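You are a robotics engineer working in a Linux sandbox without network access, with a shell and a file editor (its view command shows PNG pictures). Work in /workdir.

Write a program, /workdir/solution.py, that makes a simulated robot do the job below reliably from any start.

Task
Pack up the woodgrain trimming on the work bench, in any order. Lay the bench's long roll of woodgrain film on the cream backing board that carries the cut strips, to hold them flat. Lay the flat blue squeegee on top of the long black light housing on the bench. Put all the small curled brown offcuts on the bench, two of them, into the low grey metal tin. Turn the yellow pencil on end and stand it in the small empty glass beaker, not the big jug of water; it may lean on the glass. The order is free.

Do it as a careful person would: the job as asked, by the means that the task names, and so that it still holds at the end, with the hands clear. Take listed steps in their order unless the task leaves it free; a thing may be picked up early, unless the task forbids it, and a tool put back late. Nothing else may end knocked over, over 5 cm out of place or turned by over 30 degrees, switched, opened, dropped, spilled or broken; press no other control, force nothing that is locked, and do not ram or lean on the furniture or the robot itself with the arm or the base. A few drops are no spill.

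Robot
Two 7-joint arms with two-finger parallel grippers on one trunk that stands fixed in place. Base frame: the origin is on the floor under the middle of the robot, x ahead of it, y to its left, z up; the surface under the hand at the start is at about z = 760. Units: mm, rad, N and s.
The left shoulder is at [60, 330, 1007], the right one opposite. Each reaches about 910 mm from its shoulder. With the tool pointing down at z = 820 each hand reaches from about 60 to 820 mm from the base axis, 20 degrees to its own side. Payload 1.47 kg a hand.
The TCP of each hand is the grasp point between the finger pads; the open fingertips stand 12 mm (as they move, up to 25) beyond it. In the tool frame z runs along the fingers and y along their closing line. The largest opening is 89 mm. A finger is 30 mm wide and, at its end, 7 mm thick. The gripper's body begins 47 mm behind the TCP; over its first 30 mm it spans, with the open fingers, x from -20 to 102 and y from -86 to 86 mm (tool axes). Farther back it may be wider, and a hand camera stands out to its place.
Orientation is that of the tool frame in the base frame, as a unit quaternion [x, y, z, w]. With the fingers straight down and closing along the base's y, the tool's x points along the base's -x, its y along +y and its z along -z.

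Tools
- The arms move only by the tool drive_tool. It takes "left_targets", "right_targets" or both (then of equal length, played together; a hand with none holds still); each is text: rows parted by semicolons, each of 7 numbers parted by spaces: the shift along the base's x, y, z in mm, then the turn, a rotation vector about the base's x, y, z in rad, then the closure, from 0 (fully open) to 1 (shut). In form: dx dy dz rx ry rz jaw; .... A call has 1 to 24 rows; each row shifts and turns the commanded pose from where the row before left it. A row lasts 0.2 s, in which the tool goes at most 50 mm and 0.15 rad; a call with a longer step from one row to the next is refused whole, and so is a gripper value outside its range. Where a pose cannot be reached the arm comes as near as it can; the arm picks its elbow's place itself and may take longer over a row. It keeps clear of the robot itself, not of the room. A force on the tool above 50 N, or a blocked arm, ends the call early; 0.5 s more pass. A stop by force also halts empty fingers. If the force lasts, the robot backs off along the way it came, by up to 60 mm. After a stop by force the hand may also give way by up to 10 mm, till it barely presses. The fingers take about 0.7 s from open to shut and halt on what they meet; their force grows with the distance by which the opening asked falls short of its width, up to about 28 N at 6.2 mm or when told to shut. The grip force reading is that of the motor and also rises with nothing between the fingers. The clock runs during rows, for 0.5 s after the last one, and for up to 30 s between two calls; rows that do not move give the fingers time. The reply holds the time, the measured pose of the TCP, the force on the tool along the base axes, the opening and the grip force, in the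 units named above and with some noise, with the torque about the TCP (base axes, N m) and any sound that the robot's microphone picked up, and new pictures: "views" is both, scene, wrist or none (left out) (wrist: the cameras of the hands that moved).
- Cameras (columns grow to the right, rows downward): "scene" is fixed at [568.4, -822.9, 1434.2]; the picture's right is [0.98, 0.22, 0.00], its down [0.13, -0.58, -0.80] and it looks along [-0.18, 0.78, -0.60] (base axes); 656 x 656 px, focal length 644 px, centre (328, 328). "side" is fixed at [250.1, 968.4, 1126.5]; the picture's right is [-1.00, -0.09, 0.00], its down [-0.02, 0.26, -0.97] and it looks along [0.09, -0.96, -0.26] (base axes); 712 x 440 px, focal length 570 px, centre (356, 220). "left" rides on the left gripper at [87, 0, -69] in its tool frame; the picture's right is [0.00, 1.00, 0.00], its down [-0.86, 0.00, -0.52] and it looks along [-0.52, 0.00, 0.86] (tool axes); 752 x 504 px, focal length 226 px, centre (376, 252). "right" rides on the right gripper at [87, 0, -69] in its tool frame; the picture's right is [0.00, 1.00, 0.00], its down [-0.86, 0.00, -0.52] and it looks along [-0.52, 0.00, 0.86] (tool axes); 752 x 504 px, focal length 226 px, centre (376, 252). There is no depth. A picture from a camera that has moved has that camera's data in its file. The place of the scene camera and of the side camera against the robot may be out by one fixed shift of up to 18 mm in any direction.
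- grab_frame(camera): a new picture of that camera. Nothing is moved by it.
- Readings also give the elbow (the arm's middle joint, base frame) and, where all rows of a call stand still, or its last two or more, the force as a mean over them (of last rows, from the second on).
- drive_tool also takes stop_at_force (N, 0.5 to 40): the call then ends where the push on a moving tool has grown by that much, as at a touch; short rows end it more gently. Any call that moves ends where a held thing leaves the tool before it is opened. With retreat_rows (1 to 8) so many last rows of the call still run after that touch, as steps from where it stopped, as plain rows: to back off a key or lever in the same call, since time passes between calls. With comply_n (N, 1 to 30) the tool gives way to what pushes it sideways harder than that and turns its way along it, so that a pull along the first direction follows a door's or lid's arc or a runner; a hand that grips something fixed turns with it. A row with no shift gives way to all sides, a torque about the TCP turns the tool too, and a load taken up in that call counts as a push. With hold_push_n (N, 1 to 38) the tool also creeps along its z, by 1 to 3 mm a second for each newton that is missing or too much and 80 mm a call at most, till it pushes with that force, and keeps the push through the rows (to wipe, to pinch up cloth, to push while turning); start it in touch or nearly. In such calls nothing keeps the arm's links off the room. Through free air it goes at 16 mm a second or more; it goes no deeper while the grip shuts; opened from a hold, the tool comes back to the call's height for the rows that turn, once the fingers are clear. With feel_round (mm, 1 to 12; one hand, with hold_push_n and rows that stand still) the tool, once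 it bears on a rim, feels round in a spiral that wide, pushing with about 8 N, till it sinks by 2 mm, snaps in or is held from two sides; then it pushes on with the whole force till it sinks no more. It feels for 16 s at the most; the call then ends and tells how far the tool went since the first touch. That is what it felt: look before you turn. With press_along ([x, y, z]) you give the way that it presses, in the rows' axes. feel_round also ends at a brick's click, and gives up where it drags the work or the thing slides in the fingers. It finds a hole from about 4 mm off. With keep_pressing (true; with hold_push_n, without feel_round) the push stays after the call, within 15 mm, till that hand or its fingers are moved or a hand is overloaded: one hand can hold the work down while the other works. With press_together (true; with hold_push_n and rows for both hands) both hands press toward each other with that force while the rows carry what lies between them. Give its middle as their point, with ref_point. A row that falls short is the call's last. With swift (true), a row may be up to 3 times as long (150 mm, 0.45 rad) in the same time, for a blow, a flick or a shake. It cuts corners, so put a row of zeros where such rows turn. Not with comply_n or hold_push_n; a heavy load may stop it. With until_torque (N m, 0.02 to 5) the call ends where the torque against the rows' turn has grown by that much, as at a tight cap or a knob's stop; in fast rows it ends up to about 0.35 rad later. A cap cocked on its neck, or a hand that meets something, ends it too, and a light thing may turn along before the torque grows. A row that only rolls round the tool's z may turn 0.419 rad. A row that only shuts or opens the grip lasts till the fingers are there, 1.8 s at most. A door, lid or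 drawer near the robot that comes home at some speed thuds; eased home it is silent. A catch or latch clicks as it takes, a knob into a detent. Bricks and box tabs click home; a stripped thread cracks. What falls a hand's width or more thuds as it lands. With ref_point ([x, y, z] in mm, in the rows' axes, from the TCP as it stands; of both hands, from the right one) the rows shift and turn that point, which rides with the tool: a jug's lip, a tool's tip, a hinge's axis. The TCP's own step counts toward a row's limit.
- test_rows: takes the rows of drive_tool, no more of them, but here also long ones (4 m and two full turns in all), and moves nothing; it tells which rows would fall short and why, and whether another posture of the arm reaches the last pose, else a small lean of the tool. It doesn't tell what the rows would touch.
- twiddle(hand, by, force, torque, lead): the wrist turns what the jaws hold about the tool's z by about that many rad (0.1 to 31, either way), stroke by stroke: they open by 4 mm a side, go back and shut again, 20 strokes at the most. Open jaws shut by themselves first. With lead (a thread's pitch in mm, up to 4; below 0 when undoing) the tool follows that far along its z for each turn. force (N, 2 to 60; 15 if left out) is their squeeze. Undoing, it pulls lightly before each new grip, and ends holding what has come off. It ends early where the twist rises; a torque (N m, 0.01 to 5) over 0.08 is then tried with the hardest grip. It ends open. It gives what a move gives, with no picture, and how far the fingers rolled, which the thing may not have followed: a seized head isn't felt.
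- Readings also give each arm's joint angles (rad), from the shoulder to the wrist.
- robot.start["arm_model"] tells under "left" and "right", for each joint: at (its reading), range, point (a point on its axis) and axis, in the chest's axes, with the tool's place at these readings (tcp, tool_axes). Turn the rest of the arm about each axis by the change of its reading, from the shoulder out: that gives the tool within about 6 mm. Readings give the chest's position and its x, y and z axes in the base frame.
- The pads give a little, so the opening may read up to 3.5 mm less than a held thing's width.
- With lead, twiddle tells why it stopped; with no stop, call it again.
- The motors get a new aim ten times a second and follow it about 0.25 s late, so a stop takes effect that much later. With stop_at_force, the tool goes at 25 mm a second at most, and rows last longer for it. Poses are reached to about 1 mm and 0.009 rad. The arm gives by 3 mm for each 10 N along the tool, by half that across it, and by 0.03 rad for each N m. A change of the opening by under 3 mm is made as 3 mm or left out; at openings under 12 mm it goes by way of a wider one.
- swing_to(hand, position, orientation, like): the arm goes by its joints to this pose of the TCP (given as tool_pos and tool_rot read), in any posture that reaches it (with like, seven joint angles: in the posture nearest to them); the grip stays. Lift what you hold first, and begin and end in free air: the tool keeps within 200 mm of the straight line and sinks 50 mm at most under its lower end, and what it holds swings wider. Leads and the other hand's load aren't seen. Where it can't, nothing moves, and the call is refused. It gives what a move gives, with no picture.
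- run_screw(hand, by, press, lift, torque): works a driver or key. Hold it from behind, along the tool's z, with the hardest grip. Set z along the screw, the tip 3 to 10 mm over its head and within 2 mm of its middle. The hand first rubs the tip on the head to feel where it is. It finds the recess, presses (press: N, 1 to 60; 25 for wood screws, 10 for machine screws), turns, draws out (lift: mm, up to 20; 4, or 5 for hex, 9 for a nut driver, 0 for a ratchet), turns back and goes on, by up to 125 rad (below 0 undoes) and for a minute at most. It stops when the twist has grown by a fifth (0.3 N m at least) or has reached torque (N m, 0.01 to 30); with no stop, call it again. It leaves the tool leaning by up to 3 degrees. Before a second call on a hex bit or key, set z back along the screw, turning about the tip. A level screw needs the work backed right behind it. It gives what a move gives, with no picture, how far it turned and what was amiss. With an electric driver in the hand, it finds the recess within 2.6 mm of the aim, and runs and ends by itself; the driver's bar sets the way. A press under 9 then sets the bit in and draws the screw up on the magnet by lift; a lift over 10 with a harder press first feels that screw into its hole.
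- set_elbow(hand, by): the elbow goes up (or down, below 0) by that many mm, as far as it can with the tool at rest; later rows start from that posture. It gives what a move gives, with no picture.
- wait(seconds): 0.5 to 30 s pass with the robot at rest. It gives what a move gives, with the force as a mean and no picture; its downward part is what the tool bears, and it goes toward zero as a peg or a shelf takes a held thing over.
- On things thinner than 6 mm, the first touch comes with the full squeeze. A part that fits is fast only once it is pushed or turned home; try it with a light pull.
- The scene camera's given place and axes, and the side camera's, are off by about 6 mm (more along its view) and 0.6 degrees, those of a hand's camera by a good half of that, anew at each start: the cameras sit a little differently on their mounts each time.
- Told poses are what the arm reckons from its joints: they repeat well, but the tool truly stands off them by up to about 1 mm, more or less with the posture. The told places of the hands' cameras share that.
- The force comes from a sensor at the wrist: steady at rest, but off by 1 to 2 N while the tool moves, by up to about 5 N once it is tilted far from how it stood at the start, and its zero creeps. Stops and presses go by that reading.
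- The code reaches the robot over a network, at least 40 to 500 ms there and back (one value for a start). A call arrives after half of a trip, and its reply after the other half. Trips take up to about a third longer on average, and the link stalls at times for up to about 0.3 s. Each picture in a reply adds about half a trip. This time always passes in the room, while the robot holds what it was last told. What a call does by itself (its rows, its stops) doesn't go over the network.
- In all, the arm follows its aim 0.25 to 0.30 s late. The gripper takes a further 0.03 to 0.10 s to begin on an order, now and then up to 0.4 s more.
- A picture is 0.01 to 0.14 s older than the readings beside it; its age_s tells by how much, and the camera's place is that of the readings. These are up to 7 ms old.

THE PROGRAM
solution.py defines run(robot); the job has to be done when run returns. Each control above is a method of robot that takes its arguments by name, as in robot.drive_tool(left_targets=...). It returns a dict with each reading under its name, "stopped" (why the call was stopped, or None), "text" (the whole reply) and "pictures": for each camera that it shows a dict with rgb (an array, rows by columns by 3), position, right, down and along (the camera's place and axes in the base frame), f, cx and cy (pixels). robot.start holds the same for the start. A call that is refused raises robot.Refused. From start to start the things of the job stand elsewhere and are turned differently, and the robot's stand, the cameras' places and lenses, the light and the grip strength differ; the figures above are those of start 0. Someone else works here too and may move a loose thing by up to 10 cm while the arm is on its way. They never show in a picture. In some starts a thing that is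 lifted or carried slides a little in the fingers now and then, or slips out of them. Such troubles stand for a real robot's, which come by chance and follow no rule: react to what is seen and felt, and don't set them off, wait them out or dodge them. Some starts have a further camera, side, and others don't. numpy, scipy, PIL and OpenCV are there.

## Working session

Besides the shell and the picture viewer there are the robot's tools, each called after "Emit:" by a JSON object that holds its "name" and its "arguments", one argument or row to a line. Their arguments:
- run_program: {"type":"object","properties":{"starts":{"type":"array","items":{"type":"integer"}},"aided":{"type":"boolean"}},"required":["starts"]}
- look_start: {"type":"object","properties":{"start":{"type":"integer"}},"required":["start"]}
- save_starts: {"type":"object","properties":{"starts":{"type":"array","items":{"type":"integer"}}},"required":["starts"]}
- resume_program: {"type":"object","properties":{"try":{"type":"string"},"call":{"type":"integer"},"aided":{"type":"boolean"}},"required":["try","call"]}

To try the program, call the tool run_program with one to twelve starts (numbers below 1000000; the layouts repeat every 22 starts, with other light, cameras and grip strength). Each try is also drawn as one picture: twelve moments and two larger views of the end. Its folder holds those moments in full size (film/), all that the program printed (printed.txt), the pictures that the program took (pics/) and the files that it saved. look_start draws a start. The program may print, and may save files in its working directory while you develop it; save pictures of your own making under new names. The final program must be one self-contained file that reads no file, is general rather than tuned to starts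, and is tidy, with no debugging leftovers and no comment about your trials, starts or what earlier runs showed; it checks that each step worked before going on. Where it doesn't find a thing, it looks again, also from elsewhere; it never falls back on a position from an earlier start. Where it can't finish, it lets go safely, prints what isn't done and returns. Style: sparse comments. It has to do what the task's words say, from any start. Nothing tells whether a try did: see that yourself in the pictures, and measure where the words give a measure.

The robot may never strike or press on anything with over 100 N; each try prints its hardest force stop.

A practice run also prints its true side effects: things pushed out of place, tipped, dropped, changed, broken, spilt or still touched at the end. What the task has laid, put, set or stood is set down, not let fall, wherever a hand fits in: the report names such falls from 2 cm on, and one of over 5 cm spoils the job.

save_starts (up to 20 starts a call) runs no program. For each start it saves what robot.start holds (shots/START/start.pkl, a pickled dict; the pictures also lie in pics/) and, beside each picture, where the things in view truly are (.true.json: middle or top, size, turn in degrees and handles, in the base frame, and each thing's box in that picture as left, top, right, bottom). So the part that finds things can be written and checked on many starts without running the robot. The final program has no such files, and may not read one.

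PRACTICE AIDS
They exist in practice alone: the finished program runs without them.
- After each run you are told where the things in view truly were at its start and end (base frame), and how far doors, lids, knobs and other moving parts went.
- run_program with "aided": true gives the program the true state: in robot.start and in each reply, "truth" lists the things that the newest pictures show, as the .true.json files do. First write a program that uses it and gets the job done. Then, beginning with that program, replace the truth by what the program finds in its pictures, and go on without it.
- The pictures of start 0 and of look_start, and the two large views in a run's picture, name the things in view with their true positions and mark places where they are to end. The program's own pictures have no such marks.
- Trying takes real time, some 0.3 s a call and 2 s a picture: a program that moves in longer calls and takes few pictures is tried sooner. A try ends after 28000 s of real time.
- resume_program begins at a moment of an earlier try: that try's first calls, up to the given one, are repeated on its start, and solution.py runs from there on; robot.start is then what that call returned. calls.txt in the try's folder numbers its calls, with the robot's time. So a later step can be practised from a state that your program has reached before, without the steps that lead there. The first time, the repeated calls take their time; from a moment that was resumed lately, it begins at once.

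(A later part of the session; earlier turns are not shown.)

Emit:
{"name": "run_program", "arguments": {
  "starts": [1100,1101,1102,1103,1104,1105,1106,1107,1108,1109,1110]
}}

```text
start 1100: the program ran to its end; ended at 449 s after 252 calls; force stops 0; side effects: none; picture: runs/021_start1100/film.png
truly, at the start (base frame, mm): roll of teak film middle [403.0, 154.0, 794.0], turned 85.0 degrees; waxed backing board middle [550.0, 70.0, 762.0], turned -90.0 degrees; felt-edged squeegee middle [280.0, 374.0, 768.0], turned -171.0 degrees; bare light housing middle [724.0, 70.0, 785.0], turned -90.0 degrees; curled offcut middle [248.0, 73.0, 768.0], turned 134.0 degrees; scrap tin middle [509.0, -279.0, 785.0], turned -126.0 degrees; curled offcut middle [246.0, -62.0, 768.0], turned -127.0 degrees; pencil middle [290.0, 0.0, 764.0], turned -90.0 degrees; lab beaker middle [252.0, -331.0, 807.0], turned 50.0 degrees; short woodgrain strip middle [518.0, -67.0, 764.0], turned -90.0 degrees; short woodgrain strip middle [518.0, 207.0, 764.0], turned -90.0 degrees; narrow woodgrain strip middle [487.0, 70.0, 764.0], turned -90.0 degrees
truly, at the end (base frame, mm): roll of teak film middle [543.0, 75.0, 799.0], turned 90.0 degrees; waxed backing board middle [550.0, 70.0, 762.0], turned -90.0 degrees; felt-edged squeegee middle [726.0, 67.0, 817.0], turned 0.0 degrees; bare light housing middle [724.0, 70.0, 785.0], turned -90.0 degrees; curled offcut middle [507.0, -275.0, 772.0], turned 126.0 degrees; scrap tin middle [509.0, -279.0, 785.0], turned -126.0 degrees; curled offcut middle [527.0, -293.0, 772.0], turned -32.0 degrees; pencil middle [242.0, -345.0, 838.0], turned -119.0 degrees; lab beaker middle [252.0, -331.0, 807.0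], turned 50.0 degrees; short woodgrain strip middle [518.0, 207.0, 764.0], turned -90.0 degrees; yellow duster middle [575.0, 476.0, 761.0], its own corners [[469.0, 576.0, 761.0], [471.0, 382.0, 762.0], [668.0, 383.0, 764.0], [667.0, 577.0, 762.0]], 100% lying open; measuring jug middle [550.0, -525.0, 832.0], turned -90.0 degrees; kitchen scale tare button middle [504.0, -825.0, 779.0], slid to -0.0 (shut 0.0, open 2.0); narrow woodgrain strip middle [487.0, 70.0, 764.0], turned -90.0 degrees; kitchen scale middle [590.0, -770.0, 769.0], turned -90.0 degrees
truly, parts that move: conditioner pump slides from 0 (shut) to 13 (open) mm: -0 at the start, -0 to -0 on the way, -0 at the end; kitchen scale tare button slides from 0 (shut) to 2 (open) mm: -0 at the start, -0 to -0 on the way, -0 at the end
Trying again: the offcut slipped out of the fingers.
Trying again: the pencil slipped out of the fingers.
Done: the roll, the squeegee, both offcuts and the pencil are put away.

start 1101: the program ran to its end; ended at 293 s after 166 calls; force stops 0; side effects: none; picture: runs/021_start1101/film.png
truly, at the start (base frame, mm): roll of teak film middle [414.0, 120.0, 794.0], turned -90.0 degrees; waxed backing board middle [550.0, 70.0, 762.0], turned -90.0 degrees; felt-edged squeegee middle [274.0, 351.0, 768.0], turned 81.0 degrees; bare light housing middle [791.0, 30.0, 785.0], turned 109.0 degrees; curled offcut middle [340.0, 118.0, 768.0], turned 92.0 degrees; scrap tin middle [273.0, -270.0, 785.0], turned 11.0 degrees; curled offcut middle [264.0, 145.0, 768.0], turned -71.0 degrees; pencil middle [322.0, -7.0, 764.0], turned -124.0 degrees; lab beaker middle [408.0, -281.0, 807.0], turned -103.0 degrees; short woodgrain strip middle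 [518.0, 207.0, 764.0], turned -90.0 degrees; narrow woodgrain strip middle [487.0, 70.0, 764.0], turned -90.0 degrees; long woodgrain strip middle [552.0, 70.0, 764.0], turned -90.0 degrees; short woodgrain strip middle [518.0, -67.0, 764.0], turned -90.0 degrees; wide woodgrain strip middle [598.0, 70.0, 764.0], turned -90.0 degrees; yellow duster middle [575.0, 476.0, 761.0], its own corners [[469.0, 576.0, 761.0], [471.0, 382.0, 762.0], [668.0, 383.0, 764.0], [667.0, 577.0, 762.0]], 100% lying open
truly, at the end (base frame, mm): roll of teak film middle [558.0, 65.0, 799.0], turned -90.0 degrees; waxed backing board middle [550.0, 70.0, 762.0], turned -90.0 degrees; felt-edged squeegee middle [792.0, 29.0, 817.0], turned 19.0 degrees; bare light housing middle [791.0, 30.0, 785.0], turned 109.0 degrees; curled offcut middle [275.0, -272.0, 772.0], turned 50.0 degrees; scrap tin middle [273.0, -270.0, 785.0], turned 11.0 degrees; curled offcut middle [289.0, -252.0, 772.0], turned 48.0 degrees; pencil middle [404.0, -301.0, 839.0], turned -114.0 degrees; lab beaker middle [408.0, -281.0, 807.0], turned -103.0 degrees; short woodgrain strip middle [518.0, -67.0, 764.0], turned -90.0 degrees; teaspoon middle [550.0, -390.0, 767.0], turned -12.0 degrees; measuring jug middle [550.0, -525.0, 832.0], turned -90.0 degrees; narrow woodgrain strip middle [487.0, 70.0, 764.0], turned -90.0 degrees
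Done: the roll, the squeegee, both offcuts and the pencil are put away.

start 1102: the program ran to its end; ended at 513 s after 286 calls; force stops 0; side effects: none; picture: runs/021_start1102/film.png
truly, at the start (base frame, mm): roll of teak film middle [414.0, 120.0, 794.0], turned -90.0 degrees; waxed backing board middle [550.0, 70.0, 762.0], turned -90.0 degrees; felt-edged squeegee middle [412.0, 527.0, 768.0], turned -10.0 degrees; bare light housing middle [819.0, 29.0, 785.0], turned 71.0 degrees; curled offcut middle [370.0, 383.0, 768.0], turned 21.0 degrees; scrap tin middle [389.0, -364.0, 785.0], turned -56.0 degrees; curled offcut middle [283.0, 262.0, 768.0], turned -56.0 degrees; pencil middle [325.0, -43.0, 764.0], turned 56.0 degrees; lab beaker middle [242.0, -252.0, 807.0], turned 28.0 degrees; short woodgrain strip middle [518.0, -67.0, 764.0], turned -90.0 degrees; narrow woodgrain strip middle [487.0, 70.0, 764.0], turned -90.0 degrees; long woodgrain strip middle [552.0, 70.0, 764.0], turned -90.0 degrees; wide woodgrain strip middle [598.0, 70.0, 764.0], turned -90.0 degrees
truly, at the end (base frame, mm): roll of teak film middle [559.0, 71.0, 799.0], turned -90.0 degrees; waxed backing board middle [550.0, 70.0, 762.0], turned -90.0 degrees; felt-edged squeegee middle [816.0, 21.0, 817.0], turned -19.0 degrees; bare light housing middle [820.0, 29.0, 785.0], turned 71.0 degrees; curled offcut middle [382.0, -347.0, 772.0], turned 115.0 degrees; scrap tin middle [389.0, -364.0, 785.0], turned -56.0 degrees; curled offcut middle [390.0, -369.0, 772.0], turned -66.0 degrees; pencil middle [227.0, -260.0, 837.0], turned -152.0 degrees; lab beaker middle [242.0, -252.0, 807.0], turned 28.0 degrees; short woodgrain strip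 middle [518.0, -67.0, 764.0], turned -90.0 degrees; teaspoon middle [550.0, -390.0, 767.0], turned -12.0 degrees; measuring jug middle [550.0, -525.0, 832.0], turned -90.0 degrees; narrow woodgrain strip middle [487.0, 70.0, 764.0], turned -90.0 degrees
truly, parts that move: glass cleaner trigger turns from 0 (shut) to 20 (open) degrees: -0 at the start, -0 to -0 on the way, -0 at the end
Trying again: the offcut is not where it was.
Trying again: the offcut slipped out of the fingers.
Trying again: the pencil slipped out of the fingers.
Trying again: the left arm did not arrive (stopped in row 1 (left hand): the held thing left the tool; the commanded pose is now the measured one).
Trying again: the pencil slipped out of the fingers.
Done: the roll, the squeegee, both offcuts and the pencil are put away.

start 1103: the program ran to its end; ended at 295 s after 176 calls; force stops 0; side effects: none; picture: runs/021_start1103/film.png
truly, at the start (base frame, mm): roll of teak film middle [400.0, 286.0, 794.0], turned 90.0 degrees; waxed backing board middle [550.0, 70.0, 762.0], turned -90.0 degrees; felt-edged squeegee middle [251.0, 218.0, 768.0], turned 1.0 degrees; bare light housing middle [734.0, 99.0, 785.0], turned -90.0 degrees; curled offcut middle [315.0, 71.0, 768.0], turned 63.0 degrees; scrap tin middle [403.0, -351.0, 785.0], turned 93.0 degrees; curled offcut middle [258.0, 109.0, 768.0], turned 126.0 degrees; pencil middle [424.0, -41.0, 764.0], turned -80.0 degrees; lab beaker middle [261.0, -275.0, 807.0], turned -51.0 degrees; short woodgrain strip middle [518.0, 207.0, 764.0], turned -90.0 degrees; narrow woodgrain strip middle [487.0, 70.0, 764.0], turned -90.0 degrees; long woodgrain strip middle [552.0, 70.0, 764.0], turned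 -90.0 degrees; wide woodgrain strip middle [598.0, 70.0, 764.0], turned -90.0 degrees; short woodgrain strip middle [518.0, -67.0, 764.0], turned -90.0 degrees; yellow duster middle [575.0, 476.0, 761.0], its own corners [[469.0, 576.0, 761.0], [471.0, 382.0, 762.0], [668.0, 383.0, 764.0], [667.0, 577.0, 762.0]], 100% lying open
truly, at the end (base frame, mm): roll of teak film middle [543.0, 69.0, 799.0], turned 90.0 degrees; waxed backing board middle [550.0, 70.0, 762.0], turned -90.0 degrees; felt-edged squeegee middle [737.0, 101.0, 817.0], turned 32.0 degrees; bare light housing middle [734.0, 99.0, 785.0], turned -90.0 degrees; curled offcut middle [405.0, -351.0, 772.0], turned 57.0 degrees; scrap tin middle [403.0, -351.0, 785.0], turned 93.0 degrees; curled offcut middle [417.0, -342.0, 782.0], turned 138.0 degrees; pencil middle [258.0, -293.0, 839.0], turned -109.0 degrees; lab beaker middle [261.0, -275.0, 807.0], turned -51.0 degrees; short woodgrain strip middle [518.0, 207.0, 764.0], turned -90.0 degrees; yellow duster middle [575.0, 476.0, 761.0], its own corners [[469.0, 576.0, 761.0], [471.0, 382.0, 762.0], [668.0, 383.0, 764.0], [667.0, 577.0, 762.0]], 100% lying open; measuring jug middle [550.0, -525.0, 832.0], turned -90.0 degrees; kitchen scale tare button middle [504.0, -825.0, 779.0], slid to -0.0 (shut 0.0, open 2.0); narrow woodgrain strip middle [487.0, 70.0, 764.0], turned -90.0 degrees; kitchen scale middle [590.0, -770.0, 769.0], turned -90.0 degrees
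truly, parts that move: kitchen scale tare button slides from 0 (shut) to 2 (open) mm: -0 at the start, -0 to -0 on the way, -0 at the end
Trying again: the offcut has been moved.
Done: the roll, the squeegee, both offcuts and the pencil are put away.

start 1104: the program ran to its end; ended at 310 s after 163 calls; force stops 0; side effects: none; picture: runs/021_start1104/film.png
truly, at the start (base frame, mm): roll of teak film middle [464.0, 120.0, 794.0], turned -90.0 degrees; waxed backing board middle [600.0, 70.0, 762.0], turned -90.0 degrees; felt-edged squeegee middle [373.0, 331.0, 768.0], turned -67.0 degrees; bare light housing middle [812.0, 58.0, 785.0], turned 95.0 degrees; curled offcut middle [396.0, 204.0, 768.0], turned 86.0 degrees; scrap tin middle [290.0, -111.0, 785.0], turned -175.0 degrees; curled offcut middle [406.0, 21.0, 768.0], turned 168.0 degrees; pencil middle [279.0, 139.0, 764.0], turned -100.0 degrees; lab beaker middle [303.0, -272.0, 807.0], turned -41.0 degrees; short woodgrain strip middle [568.0, -67.0, 764.0], turned -90.0 degrees; narrow woodgrain strip middle [537.0, 70.0, 764.0], turned -90.0 degrees
truly, at the end (base frame, mm): roll of teak film middle [598.0, 69.0, 800.0], turned -90.0 degrees; waxed backing board middle [600.0, 70.0, 762.0], turned -90.0 degrees; felt-edged squeegee middle [812.0, 54.0, 817.0], turned 5.0 degrees; bare light housing middle [812.0, 58.0, 785.0], turned 95.0 degrees; curled offcut middle [289.0, -111.0, 772.0], turned 87.0 degrees; scrap tin middle [290.0, -111.0, 785.0], turned -175.0 degrees; curled offcut middle [290.0, -83.0, 780.0], turned 177.0 degrees; pencil middle [302.0, -290.0, 838.0], turned -99.0 degrees; lab beaker middle [303.0, -272.0, 807.0], turned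 -41.0 degrees; short woodgrain strip middle [568.0, 207.0, 764.0], turned -90.0 degrees; yellow duster middle [625.0, 476.0, 761.0], its own corners [[519.0, 576.0, 761.0], [521.0, 382.0, 762.0], [718.0, 383.0, 764.0], [717.0, 577.0, 762.0]], 100% lying open; measuring jug middle [600.0, -525.0, 832.0], turned -90.0 degrees; narrow woodgrain strip middle [537.0, 70.0, 764.0], turned -90.0 degrees
Done: the roll, the squeegee, both offcuts and the pencil are put away.

start 1105: the program ran to its end; ended at 379 s after 224 calls; force stops 0; side effects: none; picture: runs/021_start1105/film.png
truly, at the start (base frame, mm): roll of teak film middle [389.0, 150.0, 794.0], turned -91.0 degrees; waxed backing board middle [550.0, 20.0, 762.0], turned -90.0 degrees; felt-edged squeegee middle [239.0, 262.0, 768.0], turned 3.0 degrees; bare light housing middle [786.0, 4.0, 785.0], turned -100.0 degrees; curled offcut middle [291.0, 403.0, 768.0], turned 121.0 degrees; scrap tin middle [336.0, -219.0, 785.0], turned -107.0 degrees; curled offcut middle [453.0, -78.0, 768.0], turned -95.0 degrees; pencil middle [283.0, 45.0, 764.0], turned 59.0 degrees; lab beaker middle [261.0, -367.0, 807.0], turned 155.0 degrees; short woodgrain strip middle [518.0, -117.0, 764.0], turned -90.0 degrees; narrow woodgrain strip middle [487.0, 20.0, 764.0], turned -90.0 degrees; short woodgrain strip middle [518.0, 157.0, 764.0], turned -90.0 degrees; long woodgrain strip middle [552.0, 20.0, 764.0], turned -90.0 degrees
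truly, at the end (base frame, mm): roll of teak film middle [549.0, 19.0, 800.0], turned -89.0 degrees; waxed backing board middle [550.0, 20.0, 762.0], turned -90.0 degrees; felt-edged squeegee middle [771.0, -75.0, 817.0], turned 25.0 degrees; bare light housing middle [786.0, 4.0, 785.0], turned -100.0 degrees; curled offcut middle [338.0, -240.0, 772.0], turned -72.0 degrees; scrap tin middle [336.0, -219.0, 785.0], turned -107.0 degrees; curled offcut middle [328.0, -218.0, 772.0], turned -98.0 degrees; pencil middle [251.0, -381.0, 837.0], turned 63.0 degrees; lab beaker middle [261.0, -367.0, 807.0], turned 155.0 degrees; yellow duster middle [575.0, 426.0, 761.0], its own corners [[469.0, 526.0, 761.0], [471.0, 332.0, 762.0], [668.0, 333.0, 764.0], [667.0, 527.0, 762.0]], 100% lying open; measuring jug middle [550.0, -575.0, 832.0], turned -90.0 degrees; short woodgrain strip middle [518.0, 157.0, 764.0], turned -90.0 degrees; kitchen scale tare button middle [504.0, -875.0, 779.0], slid to -0.0 (shut 0.0, open 2.0)
truly, parts that move: kitchen scale tare button slides from 0 (shut) to 2 (open) mm: -0 at the start, -0 to -0 on the way, -0 at the end
Trying again: the housing is not where it was.
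Done: the roll, the squeegee, both offcuts and the pencil are put away.

start 1106: the program ran to its end; ended at 269 s after 167 calls; force stops 0; side effects: none; picture: runs/021_start1106/film.png
truly, at the start (base frame, mm): roll of teak film middle [464.0, 170.0, 794.0], turned -90.0 degrees; waxed backing board middle [600.0, 120.0, 762.0], turned -90.0 degrees; felt-edged squeegee middle [320.0, 318.0, 768.0], turned 11.0 degrees; bare light housing middle [774.0, 120.0, 785.0], turned -90.0 degrees; curled offcut middle [407.0, 373.0, 768.0], turned -72.0 degrees; scrap tin middle [418.0, -127.0, 785.0], turned 128.0 degrees; curled offcut middle [322.0, 217.0, 768.0], turned -180.0 degrees; pencil middle [358.0, 163.0, 764.0], turned -96.0 degrees; lab beaker middle [400.0, -265.0, 807.0], turned 50.0 degrees; short woodgrain strip middle [568.0, -17.0, 764.0], turned -90.0 degrees; short woodgrain strip middle [568.0, 257.0, 764.0], turned -90.0 degrees; narrow woodgrain strip middle [537.0, 120.0, 764.0], turned -90.0 degrees; long woodgrain strip middle [602.0, 120.0, 764.0], turned -90.0 degrees
truly, at the end (base frame, mm): roll of teak film middle [610.0, 113.0, 799.0], turned -90.0 degrees; waxed backing board middle [600.0, 120.0, 762.0], turned -90.0 degrees; felt-edged squeegee middle [775.0, 79.0, 817.0], turned 32.0 degrees; bare light housing middle [774.0, 120.0, 785.0], turned -90.0 degrees; curled offcut middle [418.0, -126.0, 772.0], turned -82.0 degrees; scrap tin middle [418.0, -127.0, 785.0], turned 128.0 degrees; curled offcut middle [419.0, -142.0, 781.0], turned -176.0 degrees; pencil middle [399.0, -281.0, 839.0], turned -93.0 degrees; lab beaker middle [400.0, -265.0, 807.0], turned 50.0 degrees; short woodgrain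 strip middle [568.0, 257.0, 764.0], turned -90.0 degrees; kitchen scale tare button middle [554.0, -775.0, 779.0], slid to -0.0 (shut 0.0, open 2.0); narrow woodgrain strip middle [537.0, 120.0, 764.0], turned -90.0 degrees; yellow duster middle [625.0, 526.0, 761.0], its own corners [[519.0, 626.0, 761.0], [521.0, 432.0, 762.0], [718.0, 433.0, 764.0], [717.0, 627.0, 762.0]], 100% lying open; left bench drawer middle [437.0, 347.0, 628.0], slid to 0.0 (shut 0.0, open 320.0); measuring jug middle [600.0, -475.0, 832.0], turned -90.0 degrees; long woodgrain strip middle [602.0, 120.0, 764.0], turned -90.0 degrees
truly, parts that move: middle bench drawer slides from 0 (shut) to 320 (open) mm: 0 at the start, 0 to 0 on the way, 0 at the end; kitchen scale tare button slides from 0 (shut) to 2 (open) mm: -0 at the start, -0 to -0 on the way, -0 at the end; left bench drawer slides from 0 (shut) to 320 (open) mm: 0 at the start, 0 to 0 on the way, 0 at the end; right bench drawer slides from 0 (shut) to 320 (open) mm: 0 at the start, 0 to 0 on the way, 0 at the end
Done: the roll, the squeegee, both offcuts and the pencil are put away.

start 1107: the program ran to its end; ended at 333 s after 176 calls; force stops 0; side effects: none; picture: runs/021_start1107/film.png
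truly, at the start (base frame, mm): roll of teak film middle [414.0, 120.0, 794.0], turned -90.0 degrees; waxed backing board middle [550.0, 70.0, 762.0], turned -90.0 degrees; felt-edged squeegee middle [250.0, 351.0, 768.0], turned -110.0 degrees; bare light housing middle [842.0, 28.0, 785.0], turned 84.0 degrees; curled offcut middle [333.0, 419.0, 768.0], turned -130.0 degrees; scrap tin middle [255.0, -148.0, 785.0], turned 70.0 degrees; curled offcut middle [274.0, 188.0, 768.0], turned 111.0 degrees; pencil middle [273.0, 36.0, 764.0], turned 38.0 degrees; lab beaker middle [436.0, -299.0, 807.0], turned 120.0 degrees; short woodgrain strip middle [518.0, 207.0, 764.0], turned -90.0 degrees; short woodgrain strip middle [518.0, -67.0, 764.0], turned -90.0 degrees; narrow woodgrain strip middle [487.0, 70.0, 764.0], turned -90.0 degrees; long woodgrain strip middle [552.0, 70.0, 764.0], turned -90.0 degrees; wide woodgrain strip middle [598.0, 70.0, 764.0], turned -90.0 degrees
truly, at the end (base frame, mm): roll of teak film middle [550.0, 64.0, 800.0], turned -90.0 degrees; waxed backing board middle [550.0, 70.0, 762.0], turned -90.0 degrees; felt-edged squeegee middle [840.0, 26.0, 817.0], turned -21.0 degrees; bare light housing middle [842.0, 28.0, 785.0], turned 84.0 degrees; curled offcut middle [254.0, -150.0, 772.0], turned -128.0 degrees; scrap tin middle [255.0, -148.0, 785.0], turned 70.0 degrees; curled offcut middle [272.0, -131.0, 780.0], turned 136.0 degrees; pencil middle [437.0, -314.0, 837.0], turned 92.0 degrees; lab beaker middle [436.0, -299.0, 807.0], turned 120.0 degrees; short woodgrain strip middle [518.0, 207.0, 764.0], turned -90.0 degrees; yellow duster middle [575.0, 476.0, 761.0], its own corners [[469.0, 576.0, 761.0], [471.0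, 382.0, 762.0], [668.0, 383.0, 764.0], [667.0, 577.0, 762.0]], 100% lying open; measuring jug middle [550.0, -525.0, 832.0], turned -90.0 degrees; kitchen scale tare button middle [504.0, -825.0, 779.0], slid to -0.0 (shut 0.0, open 2.0); narrow woodgrain strip middle [487.0, 70.0, 764.0], turned -90.0 degrees; kitchen scale middle [590.0, -770.0, 769.0], turned -90.0 degrees
truly, parts that move: kitchen scale tare button slides from 0 (shut) to 2 (open) mm: -0 at the start, -0 to -0 on the way, -0 at the end
Trying again: the offcut has been moved.
Done: the roll, the squeegee, both offcuts and the pencil are put away.

start 1108: the program ran to its end; ended at 308 s after 174 calls; force stops 0; side effects: none; picture: runs/021_start1108/film.png
truly, at the start (base frame, mm): roll of teak film middle [464.0, 120.0, 794.0], turned -90.0 degrees; waxed backing board middle [600.0, 70.0, 762.0], turned -90.0 degrees; felt-edged squeegee middle [386.0, 499.0, 768.0], turned 88.0 degrees; bare light housing middle [835.0, 56.0, 785.0], turned 88.0 degrees; curled offcut middle [295.0, 76.0, 768.0], turned 60.0 degrees; scrap tin middle [426.0, -258.0, 785.0], turned -91.0 degrees; curled offcut middle [315.0, 147.0, 768.0], turned -92.0 degrees; pencil middle [401.0, -12.0, 764.0], turned 81.0 degrees; lab beaker middle [323.0, -195.0, 807.0], turned 18.0 degrees; short woodgrain strip middle [568.0, -67.0, 764.0], turned -90.0 degrees; narrow woodgrain strip middle [537.0, 70.0, 764.0], turned -90.0 degrees; long woodgrain strip middle [602.0, 70.0, 764.0], turned -90.0 degrees
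truly, at the end (base frame, mm): roll of teak film middle [598.0, 64.0, 800.0], turned -90.0 degrees; waxed backing board middle [600.0, 70.0, 762.0], turned -90.0 degrees; felt-edged squeegee middle [833.0, 54.0, 817.0], turned -2.0 degrees; bare light housing middle [835.0, 56.0, 785.0], turned 88.0 degrees; curled offcut middle [433.0, -255.0, 772.0], turned 71.0 degrees; scrap tin middle [426.0, -258.0, 785.0], turned -91.0 degrees; curled offcut middle [425.0, -272.0, 772.0], turned -105.0 degrees; pencil middle [318.0, -209.0, 838.0], turned 66.0 degrees; lab beaker middle [323.0, -195.0, 807.0], turned 18.0 degrees; short woodgrain strip middle [568.0, 207.0, 764.0], turned -90.0 degrees; yellow duster middle [625.0, 476.0, 761.0], its own corners [[519.0, 576.0, 761.0], [521.0, 382.0, 762.0], [718.0, 383.0, 764.0], [717.0, 577.0, 762.0]], 100% lying open; measuring jug middle [600.0, -525.0, 832.0], turned -90.0 degrees; narrow woodgrain strip middle [537.0, 70.0, 764.0], turned -90.0 degrees
Trying again: the offcut has been moved.
Done: the roll, the squeegee, both offcuts and the pencil are put away.

start 1109: the program ran to its end; ended at 472 s after 282 calls; force stops 0; side effects: none; picture: runs/021_start1109/film.png
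truly, at the start (base frame, mm): roll of teak film middle [414.0, 120.0, 794.0], turned -90.0 degrees; waxed backing board middle [550.0, 70.0, 762.0], turned -90.0 degrees; felt-edged squeegee middle [318.0, 311.0, 768.0], turned -80.0 degrees; bare light housing middle [776.0, 25.0, 785.0], turned 71.0 degrees; curled offcut middle [364.0, 441.0, 768.0], turned 54.0 degrees; scrap tin middle [277.0, -241.0, 785.0], turned 21.0 degrees; curled offcut middle [360.0, 199.0, 768.0], turned -151.0 degrees; pencil middle [266.0, -1.0, 764.0], turned 45.0 degrees; lab beaker middle [298.0, -366.0, 807.0], turned 130.0 degrees; short woodgrain strip middle [518.0, -67.0, 764.0], turned -90.0 degrees; narrow woodgrain strip middle [487.0, 70.0, 764.0], turned -90.0 degrees; long woodgrain strip middle [552.0, 70.0, 764.0], turned -90.0 degrees; wide woodgrain strip middle [598.0, 70.0, 764.0], turned -90.0 degrees; short woodgrain strip middle [518.0, 207.0, 764.0], turned -90.0 degrees
truly, at the end (base frame, mm): roll of teak film middle [548.0, 65.0, 800.0], turned -90.0 degrees; waxed backing board middle [550.0, 70.0, 762.0], turned -90.0 degrees; felt-edged squeegee middle [766.0, -8.0, 817.0], turned -154.0 degrees; bare light housing middle [776.0, 25.0, 785.0], turned 71.0 degrees; curled offcut middle [279.0, -244.0, 772.0], turned 51.0 degrees; scrap tin middle [277.0, -241.0, 785.0], turned 21.0 degrees; curled offcut middle [269.0, -258.0, 772.0], turned 53.0 degrees; pencil middle [291.0, -381.0, 837.0], turned 71.0 degrees; lab beaker middle [298.0, -366.0, 807.0], turned 130.0 degrees; short woodgrain strip middle [518.0, -67.0, 764.0], turned -90.0 degrees; teaspoon middle [550.0, -390.0, 767.0], turned -12.0 degrees; measuring jug middle [550.0, -525.0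, 832.0], turned -90.0 degrees; narrow woodgrain strip middle [487.0, 70.0, 764.0], turned -90.0 degrees
Trying again: the squeegee slipped out of the fingers.
Trying again: the squeegee has been moved.
Trying again: the offcut slipped out of the fingers.
Trying again: the left arm did not arrive (stopped in row 5 (left hand): the held thing left the tool; the commanded pose is now the measured one).
Trying again: the offcut slipped out of the fingers.
Done: the roll, the squeegee, both offcuts and the pencil are put away.

start 1110: the program ran to its end; ended at 319 s after 191 calls; force stops 0; side effects: none; picture: runs/021_start1110/film.png
truly, at the start (base frame, mm): roll of teak film middle [414.0, 170.0, 794.0], turned -90.0 degrees; waxed backing board middle [550.0, 120.0, 762.0], turned -90.0 degrees; felt-edged squeegee middle [257.0, 371.0, 768.0], turned 31.0 degrees; bare light housing middle [759.0, 110.0, 785.0], turned -96.0 degrees; curled offcut middle [329.0, 93.0, 768.0], turned -42.0 degrees; scrap tin middle [391.0, -245.0, 785.0], turned 145.0 degrees; curled offcut middle [333.0, 240.0, 768.0], turned -19.0 degrees; pencil middle [247.0, 3.0, 764.0], turned 94.0 degrees; lab beaker middle [248.0, -232.0, 807.0], turned 179.0 degrees; narrow woodgrain strip middle [487.0, 120.0, 764.0], turned -90.0 degrees; short woodgrain strip middle [518.0, 257.0, 764.0], turned -90.0 degrees; short woodgrain strip middle [518.0, -17.0, 764.0], turned -90.0 degrees
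truly, at the end (base frame, mm): roll of teak film middle [559.0, 117.0, 799.0], turned -90.0 degrees; waxed backing board middle [550.0, 120.0, 762.0], turned -90.0 degrees; felt-edged squeegee middle [761.0, 116.0, 817.0], turned 32.0 degrees; bare light housing middle [759.0, 110.0, 785.0], turned -96.0 degrees; curled offcut middle [390.0, -245.0, 772.0], turned -46.0 degrees; scrap tin middle [391.0, -245.0, 785.0], turned 145.0 degrees; curled offcut middle [412.0, -258.0, 772.0], turned -29.0 degrees; pencil middle [233.0, -242.0, 838.0], turned 50.0 degrees; lab beaker middle [248.0, -232.0, 807.0], turned 179.0 degrees; short woodgrain strip middle [518.0, 257.0, 764.0], turned -90.0 degrees; kitchen scale tare button middle [504.0, -775.0, 779.0], slid to -0.0 (shut 0.0, open 2.0); yellow duster middle [575.0, 526.0, 761.0], its own corners [[469.0, 626.0, 761.0], [471.0, 432.0, 762.0], [668.0, 433.0, 764.0], [667.0, 627.0, 762.0]], 100% lying open; narrow woodgrain strip middle [487.0, 120.0, 764.0], turned -90.0 degrees; measuring jug middle [550.0, -475.0, 832.0], turned -90.0 degrees; long woodgrain strip middle [552.0, 120.0, 764.0], turned -90.0 degrees; kitchen scale middle [590.0, -720.0, 769.0], turned -90.0 degrees
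truly, parts that move: kitchen scale tare button slides from 0 (shut) to 2 (open) mm: -0 at the start, -0 to -0 on the way, -0 at the end
Trying again: the squeegee has been moved.
Trying again: the squeegee has been moved.
Done: the roll, the squeegee, both offcuts and the pencil are put away.
```

View /workdir/runs/021_start1102/film.png

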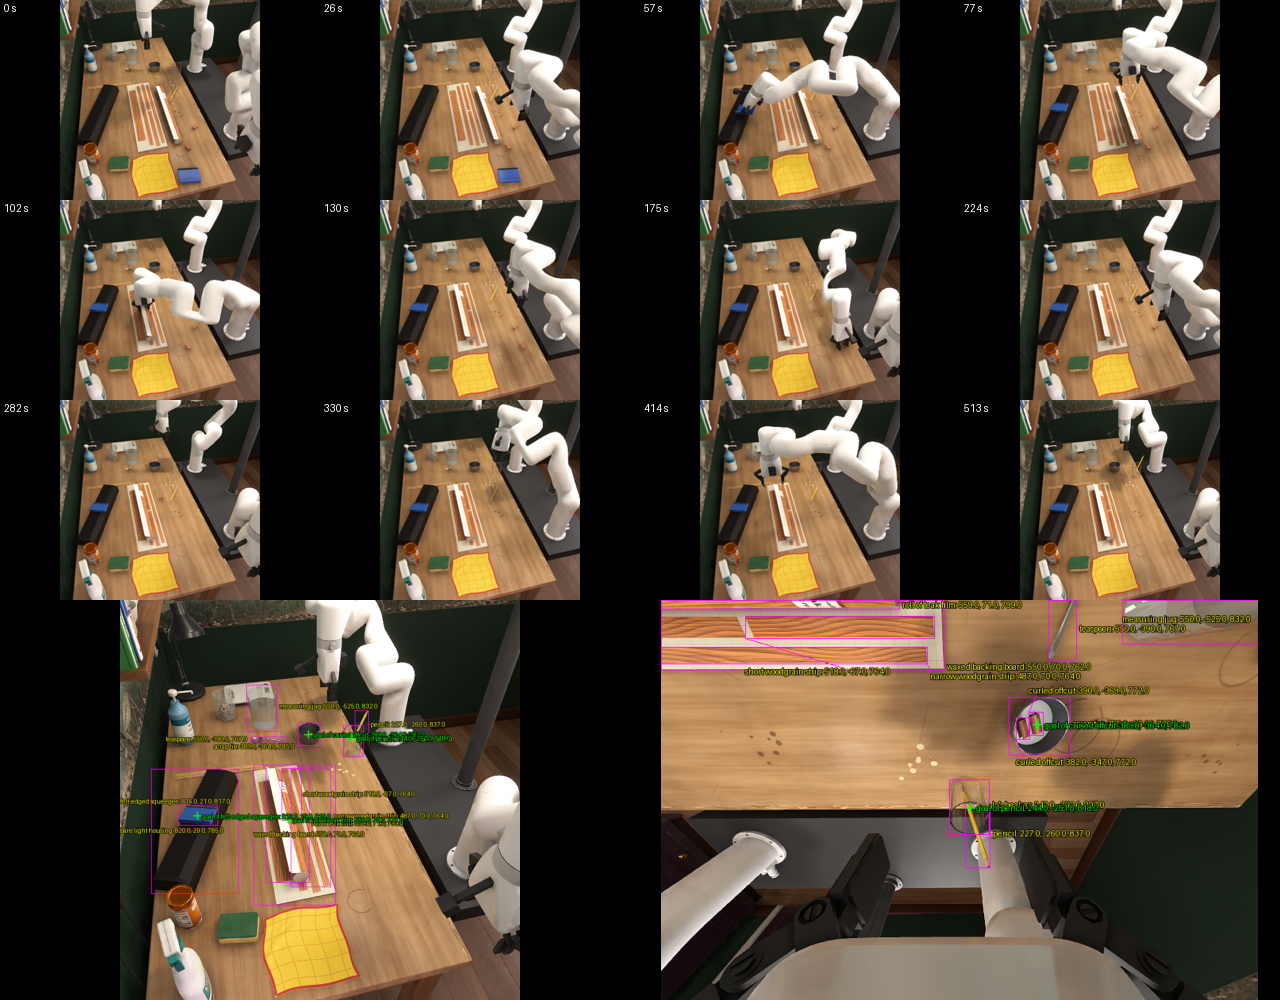

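```bash
cd /workdir; cmp solution.py dev/final_v1.py && echo same; ls runs/021_start1102 runs/021_start1102/pics | head -20; for s in 1102 1109; do echo == $s; grep -n -i "left the tool\|thud\|sound" runs/021_start$s/calls.txt | cut -c1-260; done; sed -n 1,3p runs/021_start1102/calls.txt | cut -c1-250
```

```text
same
runs/021_start1102:
calls.txt
film
film.png
pics
printed.txt
solution.py

runs/021_start1102/pics:
000_left.json
000_left.png
000_right.json
000_right.png
000_scene.json
000_scene.png
000_side.json
000_side.png
001_left.json
001_left.png
002_right.json
== 1102
== 1109
1 0.2 s grab_frame
2 0.4 s grab_frame
3 3.6 s swing_to
```

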